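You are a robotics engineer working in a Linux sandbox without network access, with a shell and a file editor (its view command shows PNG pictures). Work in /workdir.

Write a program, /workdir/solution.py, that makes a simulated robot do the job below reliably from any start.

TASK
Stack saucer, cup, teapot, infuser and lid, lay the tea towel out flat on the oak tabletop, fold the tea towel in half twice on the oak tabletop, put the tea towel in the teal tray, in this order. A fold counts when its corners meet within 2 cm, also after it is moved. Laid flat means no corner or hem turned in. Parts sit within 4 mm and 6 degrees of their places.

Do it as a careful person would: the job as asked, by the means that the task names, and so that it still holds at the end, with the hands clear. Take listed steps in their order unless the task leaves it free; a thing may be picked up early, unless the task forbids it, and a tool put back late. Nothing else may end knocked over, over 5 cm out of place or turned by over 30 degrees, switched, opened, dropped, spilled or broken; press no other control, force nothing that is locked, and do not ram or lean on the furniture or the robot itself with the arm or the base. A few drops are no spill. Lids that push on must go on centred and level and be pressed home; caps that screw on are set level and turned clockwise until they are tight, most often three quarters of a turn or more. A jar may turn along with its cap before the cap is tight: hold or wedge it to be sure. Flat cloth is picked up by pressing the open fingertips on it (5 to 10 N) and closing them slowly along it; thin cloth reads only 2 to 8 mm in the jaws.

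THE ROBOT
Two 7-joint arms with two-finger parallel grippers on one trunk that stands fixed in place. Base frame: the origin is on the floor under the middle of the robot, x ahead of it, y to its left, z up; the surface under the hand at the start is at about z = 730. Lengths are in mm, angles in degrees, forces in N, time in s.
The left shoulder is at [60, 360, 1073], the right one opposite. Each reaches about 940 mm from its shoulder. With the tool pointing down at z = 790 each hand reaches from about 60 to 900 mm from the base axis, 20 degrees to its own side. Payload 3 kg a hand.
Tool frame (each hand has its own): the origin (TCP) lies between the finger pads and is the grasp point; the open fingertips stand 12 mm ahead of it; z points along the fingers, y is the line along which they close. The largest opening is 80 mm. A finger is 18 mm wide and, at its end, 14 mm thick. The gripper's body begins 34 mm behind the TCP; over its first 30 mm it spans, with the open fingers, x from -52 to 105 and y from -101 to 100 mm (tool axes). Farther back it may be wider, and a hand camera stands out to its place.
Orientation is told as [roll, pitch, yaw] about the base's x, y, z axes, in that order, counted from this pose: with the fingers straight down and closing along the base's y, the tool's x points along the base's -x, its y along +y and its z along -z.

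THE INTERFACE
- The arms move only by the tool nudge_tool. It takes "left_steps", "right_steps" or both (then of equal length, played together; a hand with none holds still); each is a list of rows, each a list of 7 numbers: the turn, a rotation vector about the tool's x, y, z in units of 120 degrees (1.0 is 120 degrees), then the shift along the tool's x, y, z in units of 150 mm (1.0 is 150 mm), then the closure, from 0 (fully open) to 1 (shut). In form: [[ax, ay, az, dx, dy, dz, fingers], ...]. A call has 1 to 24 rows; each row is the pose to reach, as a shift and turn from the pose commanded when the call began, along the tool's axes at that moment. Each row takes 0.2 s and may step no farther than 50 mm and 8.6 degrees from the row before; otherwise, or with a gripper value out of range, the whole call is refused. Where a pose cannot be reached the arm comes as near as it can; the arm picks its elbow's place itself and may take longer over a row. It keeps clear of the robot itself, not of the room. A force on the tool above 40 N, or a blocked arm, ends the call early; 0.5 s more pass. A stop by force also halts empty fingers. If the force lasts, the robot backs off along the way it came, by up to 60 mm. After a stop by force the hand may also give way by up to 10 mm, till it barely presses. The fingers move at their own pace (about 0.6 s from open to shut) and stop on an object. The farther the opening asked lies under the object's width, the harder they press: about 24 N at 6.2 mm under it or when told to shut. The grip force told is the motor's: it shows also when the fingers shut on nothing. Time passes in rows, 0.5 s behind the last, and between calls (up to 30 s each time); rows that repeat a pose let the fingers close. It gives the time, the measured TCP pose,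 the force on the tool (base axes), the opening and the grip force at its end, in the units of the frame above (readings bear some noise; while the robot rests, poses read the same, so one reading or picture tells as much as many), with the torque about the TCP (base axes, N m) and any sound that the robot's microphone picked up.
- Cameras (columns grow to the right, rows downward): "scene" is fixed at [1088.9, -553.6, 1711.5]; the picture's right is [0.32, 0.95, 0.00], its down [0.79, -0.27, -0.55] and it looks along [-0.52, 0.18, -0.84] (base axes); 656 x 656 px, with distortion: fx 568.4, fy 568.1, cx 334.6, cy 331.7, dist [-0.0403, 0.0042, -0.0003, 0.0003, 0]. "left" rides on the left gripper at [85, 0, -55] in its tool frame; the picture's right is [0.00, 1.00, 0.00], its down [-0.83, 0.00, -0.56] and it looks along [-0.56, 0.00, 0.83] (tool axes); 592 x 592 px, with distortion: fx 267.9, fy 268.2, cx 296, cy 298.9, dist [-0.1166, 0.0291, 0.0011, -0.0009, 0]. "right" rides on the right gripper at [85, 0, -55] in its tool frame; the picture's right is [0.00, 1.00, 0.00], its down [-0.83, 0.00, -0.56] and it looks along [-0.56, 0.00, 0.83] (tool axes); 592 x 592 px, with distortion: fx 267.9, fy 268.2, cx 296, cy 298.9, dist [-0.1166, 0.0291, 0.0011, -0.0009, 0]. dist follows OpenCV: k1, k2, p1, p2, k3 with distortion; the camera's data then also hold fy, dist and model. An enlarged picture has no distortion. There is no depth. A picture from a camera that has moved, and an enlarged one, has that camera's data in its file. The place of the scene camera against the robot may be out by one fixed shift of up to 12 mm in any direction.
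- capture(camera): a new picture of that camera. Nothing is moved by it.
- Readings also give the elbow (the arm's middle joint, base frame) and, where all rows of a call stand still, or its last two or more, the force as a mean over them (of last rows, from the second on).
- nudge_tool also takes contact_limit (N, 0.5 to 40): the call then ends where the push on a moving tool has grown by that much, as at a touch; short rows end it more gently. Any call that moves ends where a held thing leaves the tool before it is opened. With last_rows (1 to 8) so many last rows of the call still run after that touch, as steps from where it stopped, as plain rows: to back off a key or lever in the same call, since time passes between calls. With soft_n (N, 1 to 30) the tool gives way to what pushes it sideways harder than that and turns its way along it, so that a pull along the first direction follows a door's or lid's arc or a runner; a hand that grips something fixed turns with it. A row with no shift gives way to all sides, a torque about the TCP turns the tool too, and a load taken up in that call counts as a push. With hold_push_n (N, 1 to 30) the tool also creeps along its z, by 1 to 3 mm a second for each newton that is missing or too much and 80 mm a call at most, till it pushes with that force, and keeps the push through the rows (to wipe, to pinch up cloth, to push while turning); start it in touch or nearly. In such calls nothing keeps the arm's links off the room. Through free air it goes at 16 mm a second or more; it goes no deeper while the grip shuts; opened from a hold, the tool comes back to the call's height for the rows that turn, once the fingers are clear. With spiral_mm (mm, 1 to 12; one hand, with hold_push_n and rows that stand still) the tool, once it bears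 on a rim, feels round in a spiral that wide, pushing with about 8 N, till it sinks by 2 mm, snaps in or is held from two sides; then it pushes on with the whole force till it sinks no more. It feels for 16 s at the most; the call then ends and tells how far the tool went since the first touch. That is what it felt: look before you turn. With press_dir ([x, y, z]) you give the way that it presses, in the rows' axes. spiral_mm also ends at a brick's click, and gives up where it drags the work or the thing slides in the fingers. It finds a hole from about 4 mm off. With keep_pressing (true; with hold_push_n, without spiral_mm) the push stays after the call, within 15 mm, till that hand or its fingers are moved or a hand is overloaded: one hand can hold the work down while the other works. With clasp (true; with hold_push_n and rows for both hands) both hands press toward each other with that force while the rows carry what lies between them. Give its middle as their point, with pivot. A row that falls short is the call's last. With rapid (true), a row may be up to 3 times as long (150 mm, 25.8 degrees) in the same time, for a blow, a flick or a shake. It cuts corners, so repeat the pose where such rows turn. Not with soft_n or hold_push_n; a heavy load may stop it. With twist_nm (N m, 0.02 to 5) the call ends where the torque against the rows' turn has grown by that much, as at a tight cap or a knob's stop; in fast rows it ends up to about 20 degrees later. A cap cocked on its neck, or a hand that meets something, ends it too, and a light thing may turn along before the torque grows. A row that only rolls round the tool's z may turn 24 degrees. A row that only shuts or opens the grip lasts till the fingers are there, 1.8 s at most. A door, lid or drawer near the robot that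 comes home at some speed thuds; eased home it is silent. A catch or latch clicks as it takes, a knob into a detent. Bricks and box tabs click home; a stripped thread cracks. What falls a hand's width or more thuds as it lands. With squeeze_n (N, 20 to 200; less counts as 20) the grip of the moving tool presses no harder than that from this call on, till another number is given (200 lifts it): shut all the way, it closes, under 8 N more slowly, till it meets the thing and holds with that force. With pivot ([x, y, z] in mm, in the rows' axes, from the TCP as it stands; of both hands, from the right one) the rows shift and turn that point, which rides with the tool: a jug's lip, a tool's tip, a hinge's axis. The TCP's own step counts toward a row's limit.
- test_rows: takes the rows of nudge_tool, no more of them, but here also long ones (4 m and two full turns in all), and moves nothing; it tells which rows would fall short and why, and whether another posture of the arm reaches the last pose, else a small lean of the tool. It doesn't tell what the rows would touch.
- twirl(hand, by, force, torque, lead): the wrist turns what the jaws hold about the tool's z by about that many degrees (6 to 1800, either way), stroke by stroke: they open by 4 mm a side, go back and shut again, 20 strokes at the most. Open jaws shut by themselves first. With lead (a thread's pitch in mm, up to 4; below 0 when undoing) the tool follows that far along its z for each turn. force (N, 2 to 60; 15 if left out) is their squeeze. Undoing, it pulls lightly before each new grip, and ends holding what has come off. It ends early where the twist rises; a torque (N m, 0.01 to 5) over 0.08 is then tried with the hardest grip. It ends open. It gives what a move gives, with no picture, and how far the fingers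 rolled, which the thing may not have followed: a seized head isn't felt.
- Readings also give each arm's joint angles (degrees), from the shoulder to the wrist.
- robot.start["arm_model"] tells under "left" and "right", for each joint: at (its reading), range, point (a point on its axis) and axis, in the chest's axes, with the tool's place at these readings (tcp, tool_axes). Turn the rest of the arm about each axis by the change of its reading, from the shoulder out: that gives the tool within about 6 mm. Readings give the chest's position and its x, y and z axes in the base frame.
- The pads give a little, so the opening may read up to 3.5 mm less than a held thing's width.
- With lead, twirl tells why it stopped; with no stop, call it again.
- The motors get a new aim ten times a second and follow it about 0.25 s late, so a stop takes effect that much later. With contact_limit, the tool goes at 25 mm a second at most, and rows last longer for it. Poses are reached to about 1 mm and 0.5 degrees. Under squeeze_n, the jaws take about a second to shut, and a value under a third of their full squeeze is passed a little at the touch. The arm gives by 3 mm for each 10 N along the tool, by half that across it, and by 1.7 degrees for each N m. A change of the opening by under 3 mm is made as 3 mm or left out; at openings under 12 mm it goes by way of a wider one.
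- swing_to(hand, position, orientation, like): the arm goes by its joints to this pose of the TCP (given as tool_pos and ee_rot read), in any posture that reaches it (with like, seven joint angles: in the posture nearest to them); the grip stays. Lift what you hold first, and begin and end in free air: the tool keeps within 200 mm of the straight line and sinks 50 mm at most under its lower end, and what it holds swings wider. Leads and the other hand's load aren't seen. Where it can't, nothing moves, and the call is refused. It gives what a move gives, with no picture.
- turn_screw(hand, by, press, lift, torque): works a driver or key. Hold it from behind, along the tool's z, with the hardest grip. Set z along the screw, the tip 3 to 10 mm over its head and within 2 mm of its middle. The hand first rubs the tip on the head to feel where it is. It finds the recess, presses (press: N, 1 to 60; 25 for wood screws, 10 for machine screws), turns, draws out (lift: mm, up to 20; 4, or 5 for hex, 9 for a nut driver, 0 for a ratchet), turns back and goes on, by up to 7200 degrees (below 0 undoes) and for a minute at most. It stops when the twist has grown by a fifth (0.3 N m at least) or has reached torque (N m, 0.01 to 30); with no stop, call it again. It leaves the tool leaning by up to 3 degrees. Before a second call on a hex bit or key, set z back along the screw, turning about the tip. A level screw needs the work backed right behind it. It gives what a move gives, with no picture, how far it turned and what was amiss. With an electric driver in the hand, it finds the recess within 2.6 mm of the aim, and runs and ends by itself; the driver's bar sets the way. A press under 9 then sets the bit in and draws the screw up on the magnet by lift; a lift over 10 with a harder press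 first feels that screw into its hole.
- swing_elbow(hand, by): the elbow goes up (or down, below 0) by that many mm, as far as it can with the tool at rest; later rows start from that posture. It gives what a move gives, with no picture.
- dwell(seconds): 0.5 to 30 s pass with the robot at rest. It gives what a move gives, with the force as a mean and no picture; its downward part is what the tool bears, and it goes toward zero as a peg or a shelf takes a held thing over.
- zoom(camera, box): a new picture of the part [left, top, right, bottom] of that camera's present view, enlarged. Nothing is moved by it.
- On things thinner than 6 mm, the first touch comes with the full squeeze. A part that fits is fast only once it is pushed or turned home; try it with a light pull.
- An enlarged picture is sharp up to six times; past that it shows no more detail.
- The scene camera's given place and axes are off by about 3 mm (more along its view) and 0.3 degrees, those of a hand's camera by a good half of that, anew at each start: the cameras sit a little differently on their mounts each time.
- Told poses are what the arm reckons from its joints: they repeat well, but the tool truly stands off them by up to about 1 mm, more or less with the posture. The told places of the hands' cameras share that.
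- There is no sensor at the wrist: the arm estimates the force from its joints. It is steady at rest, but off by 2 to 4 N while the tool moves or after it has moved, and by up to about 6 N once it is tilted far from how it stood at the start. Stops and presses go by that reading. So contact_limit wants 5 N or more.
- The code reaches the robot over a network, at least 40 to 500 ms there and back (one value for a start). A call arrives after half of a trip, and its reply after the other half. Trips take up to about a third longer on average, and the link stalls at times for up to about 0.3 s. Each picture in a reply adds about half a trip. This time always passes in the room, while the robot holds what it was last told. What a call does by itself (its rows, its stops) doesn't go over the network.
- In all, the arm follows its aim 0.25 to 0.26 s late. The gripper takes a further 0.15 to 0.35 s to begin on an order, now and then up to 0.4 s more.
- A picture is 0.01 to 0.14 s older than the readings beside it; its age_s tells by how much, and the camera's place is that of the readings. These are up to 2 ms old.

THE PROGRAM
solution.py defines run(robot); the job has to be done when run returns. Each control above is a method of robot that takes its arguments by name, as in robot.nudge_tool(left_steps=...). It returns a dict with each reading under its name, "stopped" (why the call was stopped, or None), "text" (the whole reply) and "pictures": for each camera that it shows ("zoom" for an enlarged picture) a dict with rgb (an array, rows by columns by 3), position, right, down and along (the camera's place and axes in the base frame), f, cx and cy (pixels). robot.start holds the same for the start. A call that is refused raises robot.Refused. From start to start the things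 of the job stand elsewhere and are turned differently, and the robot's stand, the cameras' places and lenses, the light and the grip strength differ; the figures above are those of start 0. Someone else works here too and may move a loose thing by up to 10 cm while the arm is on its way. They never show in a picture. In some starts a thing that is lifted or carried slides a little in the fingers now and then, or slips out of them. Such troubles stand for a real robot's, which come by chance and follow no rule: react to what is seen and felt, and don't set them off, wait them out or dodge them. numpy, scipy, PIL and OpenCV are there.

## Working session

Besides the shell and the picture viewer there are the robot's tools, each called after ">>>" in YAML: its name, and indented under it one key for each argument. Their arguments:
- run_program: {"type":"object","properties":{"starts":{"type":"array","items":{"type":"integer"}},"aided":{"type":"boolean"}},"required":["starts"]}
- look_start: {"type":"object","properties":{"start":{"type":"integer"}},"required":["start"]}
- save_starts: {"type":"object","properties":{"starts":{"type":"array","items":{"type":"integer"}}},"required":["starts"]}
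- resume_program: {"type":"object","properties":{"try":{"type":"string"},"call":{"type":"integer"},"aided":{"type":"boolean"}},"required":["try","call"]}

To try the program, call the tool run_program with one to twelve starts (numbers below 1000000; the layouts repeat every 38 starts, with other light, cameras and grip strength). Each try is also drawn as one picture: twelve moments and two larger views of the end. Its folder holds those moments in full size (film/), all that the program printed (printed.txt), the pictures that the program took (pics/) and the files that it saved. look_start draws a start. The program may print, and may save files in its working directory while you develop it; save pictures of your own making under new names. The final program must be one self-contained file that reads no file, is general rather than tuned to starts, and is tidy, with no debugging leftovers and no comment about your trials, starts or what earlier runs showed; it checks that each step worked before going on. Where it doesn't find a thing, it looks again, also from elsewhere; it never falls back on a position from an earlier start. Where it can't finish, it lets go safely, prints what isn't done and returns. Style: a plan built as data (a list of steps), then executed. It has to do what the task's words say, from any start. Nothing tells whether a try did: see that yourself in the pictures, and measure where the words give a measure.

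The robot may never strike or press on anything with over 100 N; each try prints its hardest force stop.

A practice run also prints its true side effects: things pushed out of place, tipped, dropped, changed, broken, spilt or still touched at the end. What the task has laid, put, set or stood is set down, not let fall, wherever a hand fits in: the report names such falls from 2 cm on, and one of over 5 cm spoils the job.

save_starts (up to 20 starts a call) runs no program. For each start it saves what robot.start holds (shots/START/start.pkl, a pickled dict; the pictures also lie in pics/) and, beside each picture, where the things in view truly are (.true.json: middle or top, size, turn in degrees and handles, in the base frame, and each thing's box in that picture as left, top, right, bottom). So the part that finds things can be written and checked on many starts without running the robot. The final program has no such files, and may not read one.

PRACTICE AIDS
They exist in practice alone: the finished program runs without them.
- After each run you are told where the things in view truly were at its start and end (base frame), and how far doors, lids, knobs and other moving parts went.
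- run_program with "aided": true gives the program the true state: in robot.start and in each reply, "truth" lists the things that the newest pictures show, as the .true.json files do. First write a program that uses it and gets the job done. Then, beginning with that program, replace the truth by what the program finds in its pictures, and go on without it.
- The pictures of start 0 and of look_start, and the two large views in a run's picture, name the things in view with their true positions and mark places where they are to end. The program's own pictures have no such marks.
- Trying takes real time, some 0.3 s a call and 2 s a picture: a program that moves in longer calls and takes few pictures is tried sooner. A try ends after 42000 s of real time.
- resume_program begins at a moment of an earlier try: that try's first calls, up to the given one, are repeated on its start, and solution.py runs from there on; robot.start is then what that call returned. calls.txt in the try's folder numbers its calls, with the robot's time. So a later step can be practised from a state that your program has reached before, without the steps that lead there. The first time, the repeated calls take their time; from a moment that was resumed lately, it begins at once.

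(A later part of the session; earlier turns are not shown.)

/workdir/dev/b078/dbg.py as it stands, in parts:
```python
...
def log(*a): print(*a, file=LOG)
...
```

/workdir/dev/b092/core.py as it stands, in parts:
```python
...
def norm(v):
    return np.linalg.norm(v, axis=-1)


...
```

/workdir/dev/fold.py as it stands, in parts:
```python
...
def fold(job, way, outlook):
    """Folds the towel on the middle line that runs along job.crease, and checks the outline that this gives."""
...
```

```bash
cd /workdir; cat > /tmp/mine.py <<'EOF'
import glob,re,sys,numpy as np,ast
for f in sorted(sum([glob.glob('/workdir/runs/%s_*/log.txt'%r) for r in sys.argv[1:]],[])):
    L=open(f).read().split('\n'); cur=None
    for l in L:
        if '> STEP' in l:
            if cur and 'pre' in cur: print(f.split('/')[3][:12], cur.get('pre'), cur.get('slip',''), cur.get('w',''), cur.get('end',''), cur.get('fail',''))
            cur={} if 'half again' in l else None
        if cur is None: continue
        m=re.search(r'TRUE(\[\[.*?\]\])',l)
        if m:
            C=np.array(ast.literal_eval(m.group(1)),float)
            if '> ends' in l:
                E=np.array([ast.literal_eval(x) for x in re.findall(r'\[[-\d., ]+\]',l.split('TRUE')[0])])
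                u=(E[0]-E[1]); u[2]=0; u/=np.linalg.norm(u); u*=np.sign(u@(E.mean(0)-C.mean(0))); v=np.cross([0,0,1],u)
                o=[0,1,3,2] if C[:2,2].sum()>C[2:,2].sum() else [3,2,0,1]
                v*=np.sign(v@(C[o[1]]-C[o[0]])); C0=C[o]; U=C0@u; V=C0@v
                h=min(E,key=lambda e:e@u)
                cur.update(o=o,u=u,v=v,V=V); cur['pre']='du %3d %3d dv %3d %3d span %d %d in %2d bias %2d z %d %d'%(U[0]-U[2],U[1]-U[3],V[0]-V[2],V[1]-V[3],V[1]-V[0],V[3]-V[2],h@u-U[:2].mean(),h@v-V[:2].mean(),C0[0,2],C0[1,2])
            if ('> pinch' in l or '> pleat' in l) and 'o' in cur:
                D=(C[cur['o']]@cur['v']-cur['V'])*(1,-1,1,-1); cur['slip']='g %2d %2d slip %3d %3d'%(D[0],D[1],D[0]-D[2],D[1]-D[3])
        m=re.search(r'MISS pinched.* w (\[.*?\])',l)
        if m: cur['w']=m.group(1)
        m=re.search(r'MISS fold.*max (\d+)',l)
        if m: cur['end']='END '+m.group(1)
        if 'FAILED' in l: cur['fail']=l.split('again')[1][:28]
EOF
python /tmp/mine.py 069 072 086 091
```

```text
069_start571 du  -2  -1 dv  -3   0 span 274 271 in 18 bias  0 z 5 3 g 16 16 slip   1   0 [6.2, 3.0] END 18 
069_start571 du  -1 -15 dv   0  -9 span 265 273 in 19 bias  3 z 13 1 g 17 30 slip   0   5    the towel's middle line was
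069_start573 du -11  -6 dv   0  -2 span 272 276 in 18 bias -1 z 8 1 g 17 15 slip  -1   0 [4.6, 4.1] END 20 
069_start573 du   0  -5 dv   1  -7 span 267 275 in 17 bias  2 z 5 4 g 12 20 slip  -2  -2 [3.0, 3.5] END 22 
069_start573 du   0  -6 dv   8  -2 span 266 276 in 18 bias -3 z 9 2 g  8 15 slip   0  11    the way of the left and the
069_start577 du   0  -5 dv   2   2 span 275 274 in 18 bias  0 z 12 1 g 18 20 slip   0   0 [3.4, 4.6] END 28 
069_start577 du  -4  -5 dv  -1  -3 span 274 276 in 18 bias -1 z 8 1 g 17 13 slip   0   0 [4.6, 5.3] END 17 
069_start577 du  -3  -4 dv   4   5 span 275 274 in 18 bias -2 z 9 5 g 14 23 slip   0   2 [3.8, 4.6] END 17 
069_start578 du  -3  -1 dv   9   0 span 270 278 in 11 bias -1 z 2 2 g -2  2 slip   0   0    the towel's middle line was
069_start579 du  -7  -4 dv   4   3 span 274 276 in 17 bias -1 z 1 3 g 15 21 slip   0   2 [3.8, 3.4] END 17 
069_start579 du  -5  -6 dv  -2  -7 span 271 276 in 22 bias  3 z 2 2 g 13 18 slip   6  13    the towel's middle line was
069_start579 du  -8   0 dv   3  -2 span 268 275 in 21 bias  0 z 1 5 g  9 20 slip  -2  -1 [6.1, 3.8] END 23  the towel's edges do not me
069_start582 du  -3  -6 dv   6  -9 span 259 276 in 16 bias  1 z 7 1 g 20 12 slip   1  -4 [11.3, 13.3] END 191  the towel's edges do not me
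069_start582 du  -9  -5 dv  -2  -3 span 273 275 in 18 bias  2 z 5 8 g 15 19 slip   0   0 [3.9, 4.3] END 21 
069_start596 du  -2  -5 dv  -7  -6 span 266 264 in 18 bias  2 z 2 2 g 13 20 slip   0  -2 [5.5, 3.1] END 29 
069_start596 du  -4 -10 dv   4   1 span 273 277 in 20 bias -2 z 5 1 g 31 14 slip  -6   0 [3.5, 3.1] END 20 
072_start608 du   3  -2 dv  -1  -3 span 274 276 in 21 bias  1 z 2 2 g 18 16 slip   0   0 [3.7, 3.2] END 13 
072_start608 du  -5  -2 dv  -5  -5 span 268 269 in 26 bias  1 z 2 1 g 15 18 slip   1   0 [3.2, 3.7] END 15 
072_start608 du   0   4 dv   7   8 span 271 270 in 23 bias -5 z 1 3 g 21 24 slip   0   0 [7.8, 3.4]   the towel slipped out of th
072_start609 du  -4  -6 dv   2   1 span 274 275 in 23 bias -1 z 2 3 g 17 19 slip   0   0 [4.1, 4.6] END 13 
072_start609 du  -5  -1 dv   4  -4 span 265 274 in 26 bias  1 z 1 5 g 15 15 slip  -2  -1 [3.4, 4.1] END 12 
072_start609 du  -1  -3 dv   4  -4 span 267 276 in 26 bias  0 z 2 2 g 12 14 slip   4   6    the towel's middle line was
072_start610 du -18  -3 dv -11  -6 span 269 264 in 26 bias  0 z 3 3 g 13 13 slip   8   5    the towel's middle line was
072_start610 du  -6   0 dv   8  -7 span 258 275 in 27 bias -1 z 5 3 g  7  9 slip   0  -2    the towel's middle line was
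072_start610 du  -6  -6 dv  -7  -6 span 276 275 in 26 bias  1 z 8 2 g 23 19 slip   5   4 [3.8, 3.1] END 22 
072_start611 du  -1  -1 dv   1   0 span 273 276 in 25 bias -1 z 2 3 g 17 19 slip   0   1 [6.5, 6.7] END 15 
072_start611 du  -7  -5 dv   7   6 span 274 275 in 25 bias -4 z 1 2 g 16 23 slip   0   5 [3.8, 3.1] END 20 
072_start613 du  -1  -2 dv   0  -1 span 272 274 in 23 bias  1 z 4 12     the hands do not get to the
072_start613 du  -7   0 dv  -5 -12 span 269 276 in 22 bias  5 z 2 15 g 16 24 slip   0   3    the way of the left hand wa
072_start615 du  -5  -1 dv  -1  -4 span 272 276 in 25 bias  0 z 5 2 g 18 21 slip   0  -4 [3.4, 3.4] END 23 
072_start615 du  -1  -3 dv  14   2 span 264 276 in 24 bias -4 z 12 3 g 23 11 slip   2  -3 [3.8, 12.0] END 114  the towel's edges do not me
072_start617 du   0  -3 dv   6   3 span 271 274 in 23 bias -4 z 15 5 g 22 19 slip   3   2 [3.4, 3.8] END 30 
072_start617 du  -6   0 dv  12   7 span 269 274 in 25 bias -7 z 13 6 g 28 24 slip   5   5 [3.6, 3.1] END 41 
072_start617 du  -3  -1 dv  11  10 span 274 275 in 26 bias -6 z 13 5 g 31 23 slip  11   8 [3.4, 3.1] END 43 
072_start620 du  -4  -2 dv   2   0 span 270 273 in 26 bias -2 z 6 2 g 16 19 slip  -2   2    the towel's middle line was
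072_start620 du  -4  -2 dv   7  10 span 278 275 in 24 bias -5 z 4 2 g 24 22 slip   3   7 [3.8, 3.0] END 19  the towel's edges do not me
072_start623 du  -4  -3 dv   4  -1 span 268 274 in 25 bias  0 z 3 2 g 14 14 slip   0   6    the towel's middle line was
072_start623 du  -4   0 dv   6  -5 span 262 273 in 26 bias -3 z 1 3 g  7 16 slip   1   3    the towel's middle line was
072_start623 du   0  -3 dv   6   0 span 269 274 in 28 bias -2 z 2 5 g 33 16 slip  12   0 [3.3, 4.4] END 31 
072_start634 du   0  -2 dv  -4  -8 span 274 278 in 23 bias  3 z 3 2 g 20 16 slip   1   0 [3.4, 3.3] END 15 
072_start634 du -23  -4 dv  19  -4 span 238 262 in 28 bias -7 z 1 2 g 27 23 slip  13   8 [7.8, 3.6] END 54  the towel's edges do not me
072_start634 du   7  -2 dv   6  -6 span 262 276 in 20 bias  0 z 14 2 g 17 13 slip  -1  -2 [5.0, 4.3] END 18 
072_start640 du  -7  -5 dv   2   4 span 274 272 in 24 bias -3 z 1 3 g 19 16 slip   0   3 [4.5, 3.4] END 18 
072_start640 du  -1  -5 dv  -5  -9 span 272 276 in 22 bias  3 z 9 2 g 17 18 slip   1  -2 [3.8, 3.4] END 16 
072_start640 du  -7   0 dv   2  -5 span 267 276 in 25 bias  3 z 1 3 g 19 29 slip   0  -2 [5.2, 4.3] END 18 
```

```bash
cd /workdir; f=$(ls -d runs/086_* | sed -n 3p); grep -E "STEP|MISS (fold|pinched|down|slid|thin|tray)|> pinch|> pleat|> ends|> gath|VARI|FAILED" $f/log.txt | cut -c1-170 | sed -n 2,24p; ls -d runs/086_* | tr '\n' ' '; grep -nE "^[A-Z_]+ = (Grip|Fold)" dev/b069/*.py dev/b078/*.py dev/b092/*.py | cut -c1-200
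```

```text
   > STEP find the table and the things on it 0.00 0
   > STEP find where the teal tray leaves room 17.70 21
   > STEP lay the tea towel out flat 27.20 28
   > gathered TRUE[[-131,-21,3],[-165,-92,1],[-152,-67,38],[-63,121,1]] 0.25
   > pinch 0.00 ((6.10 10.00)) TRUE[[-133,-20,1],[-159,-89,1],[-155,-69,40],[-63,121,1]] 0.25
   > gathered TRUE[[-48,-229,27],[34,-281,5],[-114,-84,0],[58,76,56]] 0.46
   > pinch 0.00 ((2.40 38.90)) TRUE[[-47,-229,26],[34,-281,5],[-116,-86,1],[59,76,56]] 0.47
   > STEP fold the tea towel in half 177.60 532
   > ends ([-78.2, -141.7, 0.0] [-79.2, 88.2, 0.0]) TRUE[[115,109,13],[121,-164,3],[-274,-161,3],[-276,110,1]] 1.0
   > gathered TRUE[[84,109,13],[90,-166,2],[-241,-167,3],[-245,108,1]] 0.84
   > pinch 0.00 ((2.60 38.80) (2.60 20.20)) TRUE[[82,110,14],[94,-164,3],[-238,-167,3],[-240,107,1]] 0.84
   > MISS pinched [[158,138,14],[169,-136,3],[-163,-138,3],[-164,136,1]] f1 [322,332] max 430 top 34 w [2.6, 2.6] t 207.7
   > MISS down [[9,151,1],[-26,-124,1],[14,-150,5],[3,124,8]] f1 [29,49] max 301 top 33 w [2.6, 2.6] t 216.5
   > MISS fold [[10,151,1],[-26,-124,1],[14,-150,5],[2,124,8]] f1 [29,48] max 301 top 17 w [] t 232.5
   > FAILED fold the tea towel in half the towel's edges do not meet 232.50
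   > STEP lay the tea towel out flat 232.50 677
   > gathered TRUE[[-99,118,1],[-135,-156,1],[-95,-180,5],[-93,94,6]] 0.51
   > pinch 0.00 ((1.90 39.40)) TRUE[[-99,124,1],[-129,-152,1],[-88,-172,4],[-90,102,5]] 0.5
   > FAILED lay the tea towel out flat the hanging corner was not gripped 324.30
   > STEP lay the tea towel out flat 324.30 943
   > gathered TRUE[[73,-253,15],[15,-314,19],[-86,-103,1],[64,68,70]] 0.35
   > pinch 0.00 ((2.70 10.20)) TRUE[[73,-253,15],[15,-314,19],[-87,-104,1],[64,68,70]] 0.35
   > STEP fold the tea towel in half 435.10 1291
runs/086_start649 runs/086_start652 runs/086_start653 runs/086_start655 runs/086_start658 runs/086_start661 runs/086_start662 runs/086_start665 runs/086_start667 runs/086_start670 runs/086_start674 runs/086_start681 dev/b069/cloth.py:200:NIP = Grip(9.0, 42.0, 14.0, 3.0, (0.0,))
dev/b069/cloth.py:201:WIDE_NIP = Grip(9.0, 56.0, 16.0, 3.0, (0.0,))
dev/b069/cloth.py:202:ONE_LAYER = Grip(9.0, 50.0, 18.0, 3.5, (3.3,))
dev/b069/cloth.py:203:TWO_LAYERS = Grip(16.0, 54.0, 20.0, 2.0, (1.5,), 2.9)
dev/b069/cloth.py:204:SCOOP = Grip(9.0, 60.0, 22.0, 3.0, (12.0, 8.6, 5.3, 2.0), 2.9)
dev/b069/fold.py:31:FIRST_FOLD = Fold(ONE_LAYER, fold_path(194.0, 55.0), TOWEL / (2, 1) + 4.0, 0.0, 2.2)
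dev/b069/fold.py:32:SECOND_FOLD = Fold(TWO_LAYERS, fold_path(120.0, 85.0), PACKET[::-1] + 4.0, 3.0, 4.0)
dev/b078/cloth.py:208:NIP = Grip(9.0, 42.0, 14.0, 2.6, (0.0,))
dev/b078/cloth.py:209:WIDE_NIP = Grip(9.0, 56.0, 16.0, 2.6, (0.0,))
dev/b078/cloth.py:210:ONE_LAYER = Grip(9.0, 50.0, 18.0, 3.1, (3.1,))
dev/b078/cloth.py:211:TWO_LAYERS = Grip(9.0, 54.0, 20.0, 3.5, (5.3, 2.3), 3.3)
dev/b078/cloth.py:212:SCOOP = Grip(9.0, 46.0, 18.0, 2.6, (5.3, 2.0), 3.4, 7.5)
dev/b078/cloth_061.py:171:NIP = Grip(42.0, 14.0, 3.0, 0.0)
dev/b078/cloth_061.py:172:WIDE_NIP = Grip(56.0, 16.0, 3.0, 0.0)
dev/b078/cloth_061.py:173:ONE_LAYER = Grip(50.0, 18.0, 3.5, 3.3)
dev/b078/cloth_061.py:174:TWO_LAYERS = Grip(54.0, 20.0, 2.0, 5.4)
dev/b078/cloth_061.py:175:SCOOP = Grip(60.0, 22.0, 3.0, 0.0)
dev/b078/fold.py:29:FIRST_FOLD = Fold(ONE_LAYER, (INSET, INSET), fold_path(194.0, 55.0), TOWEL / (2, 1) + 4.0, 0.0)
dev/b078/fold.py:30:SECOND_FOLD = Fold(TWO_LAYERS, (INSET + 6.0, INSET - 4.0), fold_path(120.0, 85.0), PACKET[::-1] + 4.0, 3.0)
dev/b092/cloth.py:208:NIP = Grip(9.0, 42.0, 14.0, 2.6, (0.0,))
dev/b092/cloth.py:209:WIDE_NIP = Grip(9.0, 56.0, 16.0, 2.6, (0.0,))
dev/b092/cloth.py:210:PLEAT = Grip(9.0, 76.0, 18.0, 12.5, (0.0,))
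dev/b092/cloth.py:212:SCOOP = Grip(9.0, 45.0, 18.0, 2.6, (5.3, 2.0), 3.4, 7.5)
dev/b092/fold.py:64:FIRST_FOLD = Fold(pinch_single, (INSET, INSET), fold_path(190.0, 55.0), TOWEL / (2, 1) + 4.0, 45.0)
dev/b092/fold.py:65:SECOND_FOLD = Fold(pinch_double, (INSET + 7.0, INSET - 4.0), fold_path(116.0, 85.0), PACKET[::-1] + 4.0, 55.0)
```

```bash
cd /workdir; cat > /tmp/mine1.py <<'EOF'
import glob,re,sys,numpy as np,ast
rows=[]
for f in sorted(sum([glob.glob('/workdir/runs/%s_*/log.txt'%r) for r in sys.argv[1:]],[])):
    L=open(f).read().split('\n'); cur=None; cyc=0
    for l in L:
        if '> STEP' in l: cur={} if re.search(r'in half \d',l) else None; cyc+=cur is not None
        if cur is None: continue
        m=re.search(r'TRUE(\[\[.*?\]\])',l)
        if m:
            C=np.array(ast.literal_eval(m.group(1)),float)
            if '> ends' in l:
                E=np.array([ast.literal_eval(x) for x in re.findall(r'\[[-\d., ]+\]',l.split('TRUE')[0])])
                # material coordinates: a runs from hem 01 to hem 32, b from side 03 to side 12
                a=(C[3]+C[2]-C[0]-C[1])[:2]; b=(C[1]+C[2]-C[0]-C[3])[:2]; a/=np.linalg.norm(a); b/=np.linalg.norm(b)
                E=E[np.argsort(E[:,:2]@b)]
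                off=[(E[0,:2]-(C[0]+C[3])[:2]/2)@a,(E[1,:2]-(C[1]+C[2])[:2]/2)@a]
                cur.update(shear=a@b*392,off=off,C=C,a=a,len=[np.linalg.norm(C[0]-C[3]),np.linalg.norm(C[1]-C[2]),np.linalg.norm(C[0]-C[1]),np.linalg.norm(C[2]-C[3])])
            if ('> pinch' in l or '> pleat' in l) and 'C' in cur:
                D=(C-cur['C'])[:,:2]@cur['a']; cur['g']=[D[0],-D[3],D[1],-D[2]]
            if '> fold' in l and 'g' in cur:
                b=(C[1]+C[2]-C[0]-C[3])[:2]; b/=np.linalg.norm(b); u=np.array([-b[1],b[0]])
                mid=np.array(ast.literal_eval(re.findall(r'\[[-\d., ]+\]',l)[1]))[:2]; u*=np.sign(u@(C[:,:2].mean(0)-mid))
                du=[(C[0]-C[3])[:2]@u,(C[1]-C[2])[:2]@u]; dv=[(C[0]-C[3])[:2]@b,(C[1]-C[2])[:2]@b]; top=1 if C[:2,2].sum()>C[2:,2].sum() else -1
                print(f.split('/')[3][:12].replace('_start','/'),cyc,'len',*['%d'%x for x in cur['len']],'z',*['%2d'%x for x in cur['C'][:,2]],'| sh %3d off %2d %2d'%(cur['shear'],*cur['off']),'g',*['%2d'%x for x in cur['g']],'| top %2d du %3d %3d dv %3d %3d'%(top,*du,*dv))
                rows.append((cur['shear'],cur['off'][0]-cur['off'][1],np.mean(dv),du[0]-du[1],cyc))
R=np.array(rows); R=R[np.abs(R[:,2])<16]; print(np.round(np.corrcoef(R[:,:4].T),2)); print(np.polyfit(R[:,0],R[:,2],1), np.std(R[:,2]), np.std(R[:,2]-np.polyval(np.polyfit(R[:,0],R[:,2],1),R[:,0])))
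EOF
python /tmp/mine1.py 069 072 096
```

```text
069/571 1 len 397 392 271 275 z  1  1  1  1 | sh  -7 off  0  0 g 19 15 20 15 | top -1 du  -9  -5 dv   2   0
069/571 2 len 393 392 269 273 z  1  1  1 11 | sh  -4 off  0  0 g 16 15 16 14 | top -1 du  -6  -5 dv   0   0
069/573 1 len 391 394 273 269 z  7  1  1  7 | sh  -4 off  0 -1 g 20 16 13 16 | top -1 du -11  -6 dv   0   2
069/573 2 len 388 396 269 274 z  1  3  1  8 | sh  10 off  1  0 g 14 13 18 19 | top  1 du   2  10 dv -10 -13
069/573 3 len 394 392 273 268 z  7  1  1  7 | sh  12 off  0 -1 g 19 16 15 16 | top -1 du  -6  -1 dv -16 -12
069/575 1 len 389 394 273 271 z  1  1  1 18 | sh   5 off  1 -2 g 21 17  0  1 | top -1 du   1 -203 dv -17  -1
069/575 2 len 389 395 274 272 z  2  1  1 15 | sh   4 off  3  0 g 18 13 20 35 | top -1 du   2  18 dv -22 -18
069/577 1 len 394 394 275 272 z 11  1  2  1 | sh  -6 off  0  1 g 16 17 16 18 | top  1 du   1   6 dv   1   1
069/577 2 len 396 396 273 275 z  6  1  1  1 | sh   1 off  0  0 g 16 21 16 23 | top  1 du   4   5 dv  -1  -3
069/577 3 len 393 395 274 271 z  9  3  1  1 | sh -11 off  0  1 g 15 17 20 17 | top  1 du   3   4 dv   4   5
069/578 1 len 396 381 274 268 z  2 14  1  1 | sh  16 off  3 -2 g 21 18 12 14 | top -1 du  -2  -4 dv  -8  -5
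069/579 1 len 394 397 271 274 z  1  1  2  2 | sh  -3 off  2  1 g 16 17 18 16 | top  1 du   7   4 dv   4   3
069/579 3 len 394 396 272 274 z  1  1  2  1 | sh   5 off  2  2 g 16 15 17 17 | top  1 du   5  11 dv  -9  -8
069/579 4 len 394 396 272 276 z  1  1  1  1 | sh  10 off  2  0 g 15 15 17 22 | top  1 du   3   7 dv  -9 -10
069/582 1 len 392 394 268 271 z  5  1  1  1 | sh  -2 off  2  0 g 15 14 18 19 | top  1 du   5   5 dv   4  -2
069/582 2 len 394 393 269 272 z  1  4  2  1 | sh  -7 off -2  1 g 16 14 19 17 | top -1 du  -8  -4 dv   3   4
069/596 1 len 395 395 270 274 z  1  1  1  1 | sh  -8 off -2  2 g 18 18 19 17 | top -1 du  -5  -3 dv   5   1
069/596 2 len 395 393 270 275 z  1  1  1  3 | sh -11 off -1  4 g 17 22 17 14 | top  1 du   4  10 dv   4   1
072/608 1 len 390 398 273 276 z  1  1  1  1 | sh   1 off  6  0 g 17 12 17 19 | top -1 du   2  -4 dv   2   2
072/608 2 len 395 392 276 267 z  1  1  1  9 | sh  13 off  0 -1 g 15 18 18 20 | top  1 du   5   5 dv  -7  -5
072/608 3 len 392 394 276 268 z  1  1  1 11 | sh  14 off -1 -2 g 13 18 22 19 | top -1 du   1   6 dv -10  -7
072/609 1 len 394 392 272 275 z  1  1  1  4 | sh  -6 off  1  3 g 16 14 19 15 | top  1 du   4   7 dv   1   1
072/609 2 len 393 395 277 273 z  1  1  2  1 | sh   0 off -3 -2 g 13 20 16 16 | top -1 du  -5  -1 dv  -4  -3
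072/609 3 len 396 396 273 277 z  1  1  2  2 | sh  -6 off  1  2 g 17 17 19 14 | top  1 du   3   7 dv   2   0
072/610 1 len 385 397 272 274 z  1  1  1  2 | sh  11 off  3  0 g 15 11 16 14 | top  1 du  21   5 dv -19  -4
072/610 2 len 392 397 272 274 z  1  1  1  1 | sh  -1 off  2  0 g 17 15 17 18 | top  1 du   8   3 dv   3   2
072/610 3 len 390 398 271 273 z  1  1  4  1 | sh   9 off  2  0 g 16 14 19 16 | top  1 du   6   6 dv  -7  -6
072/611 1 len 393 396 271 276 z  1  1  1  6 | sh   0 off  2  0 g 17 15 19 15 | top  1 du   1   1 dv   1   0
072/611 2 len 395 392 271 270 z  8  1  1  1 | sh   7 off -2 -3 g 16 17 14 21 | top -1 du  -8  -6 dv  -7  -6
072/612 1 len 394 394 270 274 z  1  1  1  1 | sh   0 off  1  1 g 19 17  0  1 | top  1 du  12 -218 dv  15 -42
072/613 1 len 395 392 271 274 z  1  1  5  3 | sh   0 off  0  0 g 16 17 18 14 | top -1 du  -1  -3 dv   0   2
072/613 2 len 396 390 272 272 z  1 13  1  2 | sh   7 off  0 -3 g 29 21 18 16 | top  1 du   6   0 dv  -6 -12
072/615 1 len 393 395 275 270 z 12  1  1  3 | sh -11 off -2 -1 g 15 17 14 17 | top -1 du  -5  -1 dv   1   4
072/615 2 len 394 393 271 274 z  5  1  1  1 | sh  -7 off  1  3 g 16 15 17 14 | top  1 du   4   6 dv   5   4
072/617 1 len 387 393 272 267 z  1 10  4 13 | sh   7 off  2 -3 g 15 16 16 17 | top -1 du   0  -3 dv  -6  -3
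072/617 2 len 394 389 270 269 z  1 12  5  9 | sh   9 off  0 -4 g 14 19 13 17 | top -1 du  -6   0 dv -12  -7
072/617 3 len 395 389 270 273 z  3 16  6  8 | sh  14 off  1 -5 g 16 18 14 17 | top -1 du  -3  -1 dv -11 -10
072/620 1 len 392 398 271 276 z  5  1  1  1 | sh   2 off  4  1 g 18 16 18 16 | top  1 du   5   5 dv  -2  -3
072/620 2 len 396 395 273 274 z  1  5  1  2 | sh   8 off -2 -2 g 14 17 15 16 | top -1 du  -4  -2 dv  -7 -10
072/623 1 len 394 396 272 276 z  1  1  1  1 | sh  -5 off  2  3 g 16 16 22 15 | top  1 du   4   3 dv   3   3
072/623 2 len 395 396 273 273 z  1  1  1  1 | sh  -3 off -2 -1 g 17 17 16 21 | top -1 du  -6   0 dv  -3   0
072/623 3 len 395 395 272 275 z  1  1  1  1 | sh  -7 off  1  3 g 18 15 17 14 | top  1 du   1   7 dv   3   2
072/634 1 len 394 397 270 277 z  1  1  1  1 | sh   7 off  2  0 g 16 14 17 16 | top  1 du   0   2 dv  -4  -8
072/634 2 len 396 398 278 272 z  1  1  1  1 | sh  -4 off -3 -1 g 25 16 14 18 | top -1 du -22   0 dv -16 -11
072/634 3 len 396 395 274 272 z  1  1  1  1 | sh   8 off -3 -2 g 29 18 13 17 | top  1 du -27   0 dv -26 -25
072/634 4 len 389 395 275 266 z  1  1  1 12 | sh   7 off  2 -1 g 15 18 15 20 | top -1 du   5   0 dv  -7   0
072/640 1 len 393 396 273 273 z  1  1  1  1 | sh   0 off -1  0 g 16 22 18 16 | top -1 du  -7  -3 dv  -2  -5
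072/640 2 len 395 396 275 272 z  9  1  1  3 | sh  -8 off -1  2 g 15 18 18 17 | top -1 du  -4 -184 dv   9 -58
072/640 3 len 392 397 272 274 z  6  1  2  1 | sh   5 off -3  0 g 14 16 18 16 | top  1 du   2   5 dv  -6  -8
072/640 4 len 376 390 272 272 z  9  1  1  1 | sh -13 off  0  3 g 10 11 16 15 | top -1 du  -8  -2 dv   3   3
096/652 1 len 393 396 271 277 z  1  1  1  1 | sh  -3 off -1  2 g 24 19 23 20 | top  1 du  -1  -2 dv   2   1
[[ 1.    0.74 -0.8   0.08]
 [ 0.74  1.   -0.48  0.12]
 [-0.8  -0.48  1.   -0.28]
 [ 0.08  0.12 -0.28  1.  ]]
[-0.58204767 -2.37567167] 5.859831062336025 3.533087128394518
```

```bash
cd /workdir; cat >> /tmp/mine1.py <<'EOF'
R=np.array(rows); R=R[(np.abs(R[:,2])<15)&(np.abs(R[:,3])<12)]; A=np.c_[R[:,0],R[:,1],np.ones(len(R))]
for name,y in (('dv',R[:,2]),('dudiff',R[:,3])):
    c=np.linalg.lstsq(A,y,rcond=None)[0]; res=y-A@c; print('FIT',name,len(R),np.round(c,2),'+-',np.round(np.sqrt(np.diag(np.linalg.inv(A.T@A)))*res.std(),2),'res',round(res.std(),2))
EOF
python /tmp/mine1.py 069 072 096 | grep FIT; python /tmp/mine1.py 086 | cut -c1-130; python /tmp/mine.py 086 087 088 089 090 091 092 093 094 095; grep -E "STEP|> ends|> pinch|> pleat|MISS fold" runs/091*/log.txt | cut -c1-150
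```

```text
FIT dv 44 [-0.71  0.42 -1.7 ] +- [0.06 0.15 0.32] res 2.11
FIT dudiff 44 [-0.12  0.75 -1.96] +- [0.09 0.24 0.5 ] res 3.28
086/649 1 len 395 395 271 276 z  1  1  1  1 | sh  -6 off -1  1 g 34 37 42 29 | top  1 du   0   1 dv   0  -4
086/649 2 len 397 390 273 271 z  7  1  1  2 | sh   9 off  1 -4 g 34 34 29 36 | top  1 du -13  -5 dv -13 -11
086/652 1 len 393 396 271 277 z  1  1  1  1 | sh  -3 off  0  1 g 33 33 38 31 | top  1 du   1  -2 dv   3   0
086/652 2 len 397 395 276 270 z  1  2  4  1 | sh  -9 off -2  1 g 28 40 34 34 | top -1 du   0   1 dv  -2   0
086/653 1 len 391 395 273 271 z 13  3  3  1 | sh  -7 off -1  1 g 33 36 26 36 | top -1 du  -6  41 dv -27 -24
086/653 2 len 392 393 275 270 z 12  4  2  1 | sh  -9 off -1  1 g 30 37 33 36 | top -1 du  -3   8 dv  -8  -5
086/655 1 len 391 395 274 272 z  1  1  1  1 | sh  -4 off -3  0 g 28 48 37 37 | top  1 du   3  -1 dv  -1  -2
086/655 2 len 397 390 275 271 z  4 10  1  1 | sh   8 off  0 -3 g 35 32 22 35 | top -1 du  -7  39 dv -33 -29
086/655 3 len 394 394 272 274 z  7 10  1  4 | sh  10 off  2 -1 g 37 28 32 34 | top  1 du   2   4 dv  -8  -7
086/658 1 len 396 393 272 274 z  1  1  1  1 | sh  -8 off  0  2 g 33 41 41 30 | top -1 du   2   2 dv   0   0
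086/661 1 len 395 395 272 274 z  1  1  1  1 | sh  -7 off  1  2 g 45 32 39 29 | top  1 du   2   0 dv   3   2
086/661 2 len 388 394 277 265 z  2  1  1 20 | sh  13 off  1 -2 g 38 31 26 39 | top -1 du  -1  -3 dv -12  -3
086/662 1 len 394 393 270 269 z  4  3  1  3 | sh -10 off  2  4 g 41 30 35 25 | top  1 du   5  -1 dv   7  11
086/665 1 len 394 397 272 277 z  1  1  1  3 | sh   2 off  3 -1 g 41 29 31 38 | top  1 du   0   0 dv   1   0
086/665 2 len 393 395 275 271 z  1  1  1  3 | sh  -4 off -1 -3 g 31 34 32 43 | top -1 du  -1   0 dv   1  -1
086/667 1 len 395 392 269 268 z  1  1  1  1 | sh  -1 off -1  0 g 34 38 33 34 | top  1 du   2  -1 dv   4   2
086/670 1 len 394 396 276 274 z  7  1  1  1 | sh  -5 off  0  3 g 31 40 35 32 | top -1 du   0   1 dv  -1   0
086/674 1 len 396 397 270 278 z  1  5  1  1 | sh  -4 off  0  2 g 40 33 39 28 | top  1 du   2   0 dv   2   0
086/674 2 len 398 393 271 275 z  1 10  1  1 | sh  -4 off  0  1 g 37 31 35 35 | top  1 du   3  -4 dv   3   0
086/674 3 len 398 390 269 272 z  1  3  1  2 | sh  12 off  0 -3 g 30 34 29 37 | top -1 du  -4  -3 dv  -5  -6
086/674 4 len 397 390 271 271 z  1  5  1  2 | sh  11 off -1 -4 g 32 33 28 37 | top -1 du  -4  -4 dv  -4  -6
086/681 1 len 394 395 277 272 z  2  1  1  1 | sh  -7 off -1  1 g 32 34 31 33 | top -1 du  -1   1 dv  -4   0
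086/681 2 len 392 392 272 272 z  1  1  3  3 | sh  -4 off -3  1 g 30 38 31 32 | top -1 du  -5  -2 dv  -3  -3
[[ 1.    0.84 -0.64 -0.1 ]
 [ 0.84  1.   -0.43 -0.08]
 [-0.64 -0.43  1.    0.71]
 [-0.1  -0.08  0.71  1.  ]]
[-0.39115538 -2.3567581 ] 4.739109274985851 3.6496332753000957
FIT dv 20 [-0.62  0.48 -2.06] +- [0.16 0.39 0.7 ] res 3.08
FIT dudiff 20 [-0.14 -0.03  0.49] +- [0.19 0.45 0.81] res 3.59
   > ends ([-145.9, -20.8, 0.0] [12.2, -21.9, 0.0]) TRUE[[-166,-157,2],[-168,117,2],[-163,117,1],[-164,-159,1]] 0.52
   > MISS fold [[4,3,1],[4,-3,6],[-8,0,4],[0,0,3]] f1 [5,13] max 12 top 29 w [] t 321.4
   > pinch 5.30 ((8.60 18.30)) TRUE[[13,-137,1],[13,-142,6],[2,-138,4],[9,-138,3]] 0.23
```

```bash
cd /workdir; sed -n 1,330p dev/towel.py
```

```text
# ---------------------------------------------------------------- finding corners in the air

DIAGONAL = 456.0


def beside(tip, toward, back, up, lean):
    return tip - bearing(toward) * back + UP * up, tool_axes(toward, lean)


def approach(hand, tip):
    """The heading along which a hand can best reach up to a point in the air."""
    swing = np.interp(norm((tip - SHOULDER[hand])[:2]), (350.0, 550.0, 650.0, 750.0), (80.0, 60.0, 42.0, 36.0))
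    return azimuth(hand, tip) + (swing if hand == "right" else -swing)


def looking_poses(hand, tip):
    side = 1.0 if hand == "right" else -1.0
    return [beside(tip, approach(hand, tip) + side * swing, 215.0, 110.0, 85.0) for swing in (22.0, 0.0, -22.0)]


def reaching_poses(tip, toward):
    """Poses that bring the fingers, pointing upward, round a hanging corner from below."""
    return [beside(tip, toward, *place) for place in ((170.0, -30.0, 120.0), (15.0, -40.0, 125.0), (0.0, 20.0, 125.0))]


def legs_to_look(job, hand, tip):
    first, *rest = looking_poses(hand, tip)
    return [{hand: pose} for pose in job.rig.route(hand, job.rig.aim[hand], first, OPEN) + rest]


def hang_up(job, holder, twist):
    """Lifts the towel clear of the table, to where the other hand can reach its lower end. Gives that place."""
    taker, options = other(holder), []
    for u, v, h in product(np.arange(-200.0, -39.0, 40.0), np.arange(-100.0, 261.0, 40.0), (300.0, 345.0, 390.0)):
        tip = job.table.at(u, v, h)
        if pointing_for_reach(holder, tip + UP * DIAGONAL)[1]:
            room = min(arm_room(job, taker, *pose) for pose in reaching_poses(tip, approach(taker, tip))[:2])
            distance = norm((tip - SHOULDER[taker])[:2])
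            options.append((norm(tip - job.table.at(-100.0, -20.0, 300.0)) / 10.0 + lacking(room, 60.0, 5.0)
                            + lacking(130.0, abs(distance - 570.0), 20.0), tip))
    options.sort(key=lambda option: option[0])
    job.rig.raise_elbows(holder)
    for rank in RANKS[RANKS < len(options)]:
        tip = options[rank][1]
        toward = approach(taker, tip)
        stages = [raised(job, [holder], 300.0), {holder: (tip + UP * DIAGONAL, toward + 180.0 + twist)}]
        reaching = [{taker: pose} for pose in reaching_poses(tip, toward)]
        if job.rig.can(legs_through(job, stages) + legs_to_look(job, taker, tip) + reaching):
            note('station', holder, rank, options[rank][0], job.table.local(tip))
            convey(job, stages)
            return tip
    raise Stuck("no place was found to hang the towel")


def find_lowest_corner(job, hand, guess):
    """Looks at the hanging towel from three sides, and again if it ends far from the guess or not plainly in a corner."""
    for last in (False, True):
        legs, views = legs_to_look(job, hand, guess), []
        if not job.rig.can(legs):
            break
        for part in (legs[:-2], legs[-2:-1], legs[-1:]):
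            job.rig.play(part + [{hand: ()}])
            views.append(job.rig.capture(hand))
            note('look', 'low')
        tip, is_corner = lowest_point(views, guess)
        note('lowest', tip, 'low', is_corner, 'length', norm(tip - job.rig.aim[other(hand)][0]))
        if abs(tip[2] - guess[2]) < 110.0 and (is_corner or last):
            return tip, is_corner
        guess = at_height(guess, np.clip(tip[2] - 30.0, guess[2] + 10.0, guess[2] + 170.0))
    raise Failed("the lower end of the hanging towel was not found")


def levelling_legs(job, taker, tip, toward):
    """Legs that swing two hands from one above the other to side by side, with the tools turning downward."""
    holder = other(taker)
    top = job.rig.aim[holder][0]
    span, legs = np.clip(norm(top - tip) - 70.0, 250.0, 370.0), []
    for share in (1 / 3, 2 / 3, 1.0):
        line = bearing(toward) * np.sin(share * np.pi / 2) + UP * np.cos(share * np.pi / 2)
        middle = at_height((top + tip) / 2, np.interp(share, (0, 1), ((top + tip)[2] / 2, tip[2] + 120.0)))
        legs.append(poses_of({taker: (middle - line * span / 2, toward), holder: (middle + line * span / 2, toward + 180.0)}))
        if share < 1.0:
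            legs[-1][taker] = beside(middle - line * span / 2, toward, 0.0, 0.0, 125.0 * (1.0 - share))
    return legs


def take_lowest_corner(job, holder, twist):
    """Hangs the towel from one hand and takes its lowest corner with the other. Gives how far down that hung."""
    rig, taker = job.rig, other(holder)
    tip, is_corner = find_lowest_corner(job, taker, hang_up(job, holder, twist))
    length = norm(tip - rig.aim[holder][0])
    for swing in (0.0, 12.0, -12.0, 24.0, -24.0):
        toward = approach(taker, tip) + swing
        poses, levelling = reaching_poses(tip, toward), levelling_legs(job, taker, tip, toward)
        if min(arm_room(job, taker, *pose) for pose in poses) > 10.0 and rig.can([{taker: pose} for pose in poses] + levelling):
            break
    else:
        raise Failed("the hand does not get to the hanging corner")
    rig.move(taker, *poses[:2])
    rig.move(taker, poses[2], (), (None, None, 0.0), step=22.0)
    note('air', swing, rig.width(taker), 'held', rig.capture(taker))
    if not job.holds(taker):
        rig.move(taker, (None, None, OPEN), *poses[1::-1], looking_poses(taker, tip)[1])
        raise Failed("the hanging corner was not gripped")
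    if not rig.play(levelling, step=40.0, persist=3) or not all(map(job.holds, HANDS)):
        raise Failed("the towel slipped out of the fingers")
    note('level', 'held')
    job.cornered = job.cornered | {taker} if is_corner else job.cornered - {taker}
    return length


def hand_over(job, keeper):
    """Brings both hands close together high above the table and lets one of them go."""
    rig, hand, path = job.rig, other(keeper), ((0.0, 630.0),)
    span = np.clip(norm(rig.aim["left"][0] - rig.aim["right"][0]) - 10.0, 190.0, 250.0)
    lays = lays_over(job, np.arange(-260.0, -19.0, 40.0), np.arange(-100.0, 121.0, 40.0), np.arange(-150.0, -29.0, 20.0), 1.0)
    here = {hand: p for hand, (p, _) in rig.aim.items()}
    costs = sum(norm(p - here[hand]) for hand, (p, _) in lays.stages(span, path)[0].items()) / 30.0
    costs += lacking(-job.table.outside(TABLE_HALF, lays.at(0.0, 0.0)), 100.0)
    try:
        lay = best_lay(job, "hand the towel over", lays, costs, span, path)
    except Stuck:
        release(job, [hand], OPEN)
        job.park(hand)
        return
    convey(job, [raised(job, HANDS, LIFT)] + lay.stages(span, path))
    rig.move(hand, (None, None, OPEN))
    p, yaw = lay.stages(510.0, path)[0][hand]
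    rig.move(hand, (p, leant_for_reach(hand, p, yaw)))


# ---------------------------------------------------------------- laying the towel out

SHORT_SPAN = 295.0
LIFT = 200.0
FLAT_AT = -73.0
SPREAD = ((405.0, 425.0), (400.0, 392.0), (280.0, 320.0), (125.0, 180.0), (50.0, 108.0), (15.0, 62.0), (0.0, 40.0))


@dataclass
class Trail:
    """How two hands trail the towel on the table: how far apart they are, and their way as distances back and heights.

    hem gives how deep the cloth hangs at distances from the middle between them, and corner where the corner a
    short edge from a hand then lies, from that middle toward the hand and back.
    """
    span: float
    path: tuple
    hem: tuple
    corner: tuple


BY_DIAGONAL = Trail(450.0, ((253.0, 275.0), (245.0, 215.0), (125.0, 150.0), (0.0, 62.0)), ((109.0, 230.0), (222.0, 46.0)), (105.0, 158.0))
BY_LONG_EDGE = Trail(350.0, ((290.0, 310.0), (282.0, 245.0), (140.0, 165.0), (0.0, 62.0)), ((200.0, 230.0), (262.0, 0.0)), (180.0, 220.0))


def pinching_cost(job, hand, points, spread):
    """A cost for how badly a hand could pinch at points that may turn out so far from these."""
    return (lacking(spare_reach(hand, at_height(points, TABLE_Z + 14.0)), spread - 15.0)
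            + lacking(norm((points - SHOULDER[hand])[..., :2]), spread + 420.0, 12.0)
            + lacking(clear_of_trays(job, points), spread + 45.0, 4.0)
            + lacking(-job.table.outside(TABLE_HALF, points), spread + 15.0, 4.0)
            + lacking(clear_of_china(job, points), spread + 70.0, 6.0))


class Lays:
    """Ways for both hands to lay the towel down, moving square to the line between them with the cloth trailing.

    Each has the middle between the hands at its end, the heading from the left hand to the right one, and each
    hand's yaw against that line.
    """

    def __init__(self, *fields):
        self.fields = np.broadcast_arrays(*fields)
        self.x, self.y, self.angle, self.side, *self.grips = self.fields

    def __getitem__(self, index):
        return Lays(*(field[index] for field in self.fields))

    def at(self, along, back, h=0.0):
        middle = np.stack([self.x, self.y, np.full_like(self.x, TABLE_Z + h)], -1)
        return middle + bearing(self.angle) * along + bearing(self.angle + 90.0 * self.side) * back

    def onward(self):
        return self.angle - 90.0 * self.side

    def stages(self, span, path):
        return [{hand: (self.at(way * span / 2, back, h), self.angle + grip)
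                 for hand, way, grip in zip(HANDS, (-1, 1), self.grips)} for back, h in path]


def lays_over(job, us, vs, angles, side):
    u, v, angle = (x.ravel() for x in np.meshgrid(us, vs, angles))
    return Lays(*job.table.at(u, v).T[:2], job.table.angle + angle, side, 0.0, 0.0)


def best_lay(job, what, lays, costs, span, path, twisting=None):
    """Chooses among lays with their costs, and with yaws that twist the cloth little more than is asked by hand."""
    aim = job.rig.aim
    line = heading(aim["right"][0] - aim["left"][0])
    asked = [(twisting or {}).get(hand, 0.0) for hand in HANDS]
    reach = sum(lacking(spare_reach(hand, p), -60.0, 20.0)
                for stage in lays.stages(span, path[::3]) for hand, (p, _) in stage.items())
    best = np.argsort(costs + reach)[:120, None, None]
    twists = np.meshgrid(*[np.arange(-90.0, 91.0, 30.0)] * 2)
    lays = Lays(*lays[best].fields[:4], *(yaw_of(aim[hand][1]) - line + x + twist for hand, x, twist in zip(HANDS, asked, twists)))
    stages = lays.stages(span, path)
    costs = costs[best] + sum((twist / 20.0) ** 2 for twist in twists) + sum(stage_cost(job, x) for x in stages) / 3
    for hand, x in zip(HANDS, asked):
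        roll = wrist_roll(hand, *stages[0][hand]) - wrist_roll(hand, aim[hand][0], yaw_of(aim[hand][1]))
        costs += IMPOSSIBLE * (np.abs(roll - x) > 190.0)
    lift = raised(job, HANDS, LIFT)
    return lays[choose(job, what, costs, lambda index: legs_through(job, [lift] + lays[index].stages(span, path)))]


def hang_taut(job, lay, path, longest):
    """Lifts the towel to the start of a path and pulls it taut. Gives how far apart the hands then are."""
    span = norm(job.rig.aim["left"][0] - job.rig.aim["right"][0])
    convey(job, [raised(job, HANDS, LIFT)] + lay.stages(np.clip(span - 15.0, 190.0, longest - 85.0), path[:1]))
    return stretch(job, longest)


def across_line(pinches, line):
    """Ways to pinch, with a cost where the pleat would not run along a line."""
    return [(cost + 12.0 * np.sin(np.radians(yaw - heading(line))) ** 2, point, yaw) for cost, point, yaw in pinches]


def take_two(job, pairs, limit=300.0):
    """Pinches the best of some pairs (cost, tip, tip) with both hands. Tells whether they got to one."""
    options = []
    for cost, *tips in pairs:
        for order in (tips, tips[::-1]):
            line = order[1].point - order[0].point
            ways = {hand: across_line(tip.pinches, line) for hand, tip in zip(HANDS, order)}
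            turned = lacking(70.0, abs(wrap(heading(line) - job.table.angle + 90.0)), 4.0)
            lifted = crowding(*(arm_balls(hand, tip.point + UP * LIFT, -UP, heading(line)) for hand, tip in zip(HANDS, order)))
            options += [(cost + more + turned + lifted, poses) for more, poses in press_pairs(job, ways, NIP.gap)]
    try:
        poses = reachable(job, [option for option in options if option[0] < limit], NIP.gap)
    except Failed:
        return False
    job.respread += 1
    if not pinch(job, poses, NIP):
        raise Failed("the towel was not gripped by both hands")
    return True


def take_anywhere(job, outline):
    """Pinches the towel with one hand, at best on a square corner far from its middle."""
    ways = [(cost + abs(tip.angle - 90.0) / 6.0 + (240.0 - norm(tip.point - outline.middle)) / 4.0, point, yaw)
            for tip in outline.tips() for cost, point, yaw in tip.pinches]
    ways += [(110.0, outline.middle, yaw) for yaw in (0.0, 60.0, 120.0)]
    if not pinch(job, reachable(job, [x for hand in HANDS for x in press_poses(job, hand, ways, NIP.gap)], NIP.gap), NIP):
        raise Failed("the towel was not gripped")


def next_corner(lays, trail, keeper, back=None):
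    """Where the corner a short edge from the keeper's lies, once the towel has been trailed."""
    return lays.at(trail.corner[0] * (1.0 if keeper == "right" else -1.0), back or trail.corner[1])


def lifting_cost(job, stage):
    """The cost of a stage once the hands have risen from it with the towel."""
    return stage_cost(job, {hand: (at_height(p, TABLE_Z + LIFT), yaw) for hand, (p, yaw) in stage.items()})


def edge_cost(job, keeper, held, yaw, corner, spread):
    """The cost of pinching a corner while the keeper holds the one next to it, and of lifting both."""
    hand, line = other(keeper), heading(held - corner)
    stages = [{hand: (at_height(corner, TABLE_Z + 14.0), line + half_turn), keeper: (held, yaw)} for half_turn in (0.0, 180.0)]
    return pinching_cost(job, hand, corner, spread) + np.min([stage_cost(job, x) + lifting_cost(job, x) for x in stages], 0) / 2


def plan_trailing(job, trail, trusted):
    """The hand that had best keep its corner, preferably a trusted one, and the ways with their costs to trail the towel.

    Which flap comes out on top changes with the keeper and with the way of trailing, so a choice that has failed is
    not made again at once.
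    """
    grid = np.meshgrid(np.arange(-220.0, 161.0, 20.0), np.arange(-180.0, 141.0, 20.0), np.arange(-135.0, -44.0, 15.0), (1.0, -1.0))
    u, v, angle, side = (x.ravel() for x in grid)
    every = Lays(*job.table.at(u, v).T[:2], job.table.angle + angle, side, 0.0, 180.0)
    plans = []
    for keeper in HANDS:
        touchdown = next_corner(every, trail, keeper, trail.path[1][0] + 15.0)
        costs = lacking(np.minimum(-job.table.outside(TABLE_HALF, touchdown), clear_of_trays(job, touchdown)), 50.0, 4.0)
        costs += np.abs(angle + 90.0) / 10.0 + 60.0 * (keeper not in trusted)
        costs += 70.0 * (trail is BY_DIAGONAL and winding(keeper, side) == job.winding)
        for (back, h), along in product(trail.path, np.linspace(-230.0, 230.0, 9)):
            hem = every.at(along, back, h - min(h, np.interp(abs(along), *trail.hem)))
            costs += lacking(clear_of_china(job, hem), 45.0, 5.0)
        best = np.argsort(costs + pinching_cost(job, other(keeper), next_corner(every, trail, keeper), 40.0))[:900]
        lays = every[best]
        stages = lays.stages(trail.span, trail.path)
        costs = costs[best] + edge_cost(job, keeper, *stages[-1][keeper], next_corner(lays, trail, keeper), 40.0)
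        whole = costs + sum(stage_cost(job, stages[i]) for i in (0, 2, 3)) / 3
        best = np.argsort(whole)[:100]
        plans.append((whole.min(), keeper, lays[best], costs[best]))
    note('trail cost', [plan[0] for plan in plans], sorted(trusted), job.winding)
    return min(plans, key=lambda plan: plan[0])[1:]


def winding(keeper, side):
    return side if keeper == "left" else -side


def lay_trailing(job, trail, keeper, lays, costs):
    """Pulls the towel taut between the hands and trails what hangs below on the table. Gives the way it took."""
    lay = best_lay(job, "trail the towel", lays, costs, trail.span, trail.path)
    span = hang_taut(job, lay, trail.path, trail.span + 32.0) - 8.0
    note('crown' if trail is BY_DIAGONAL else 'longedge', 'held', keeper, lay.side)
    if span > DIAGONAL - 2.0:
        job.cornered = set(HANDS)
    convey(job, lay.stages(span, trail.path), step=30.0)
    return lay


def lean_away(job, keeper, place):
    """Leans the keeper's tool so that its arm leaves room over a place."""
    p, axes = job.rig.aim[keeper]
    for aside in (0.5, 0.25):
        leant = leant_for_reach(keeper, p, yaw_of(axes), unit(at_height(place - p, 0.0)) * aside)
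        if job.clearance(p, leant, 0.0, job.posts()) > 20.0 and job.rig.can([{keeper: (p, leant)}]):
            job.rig.move(keeper, (p, leant))
            return


def make_room(job, keeper, corner, edge):
```

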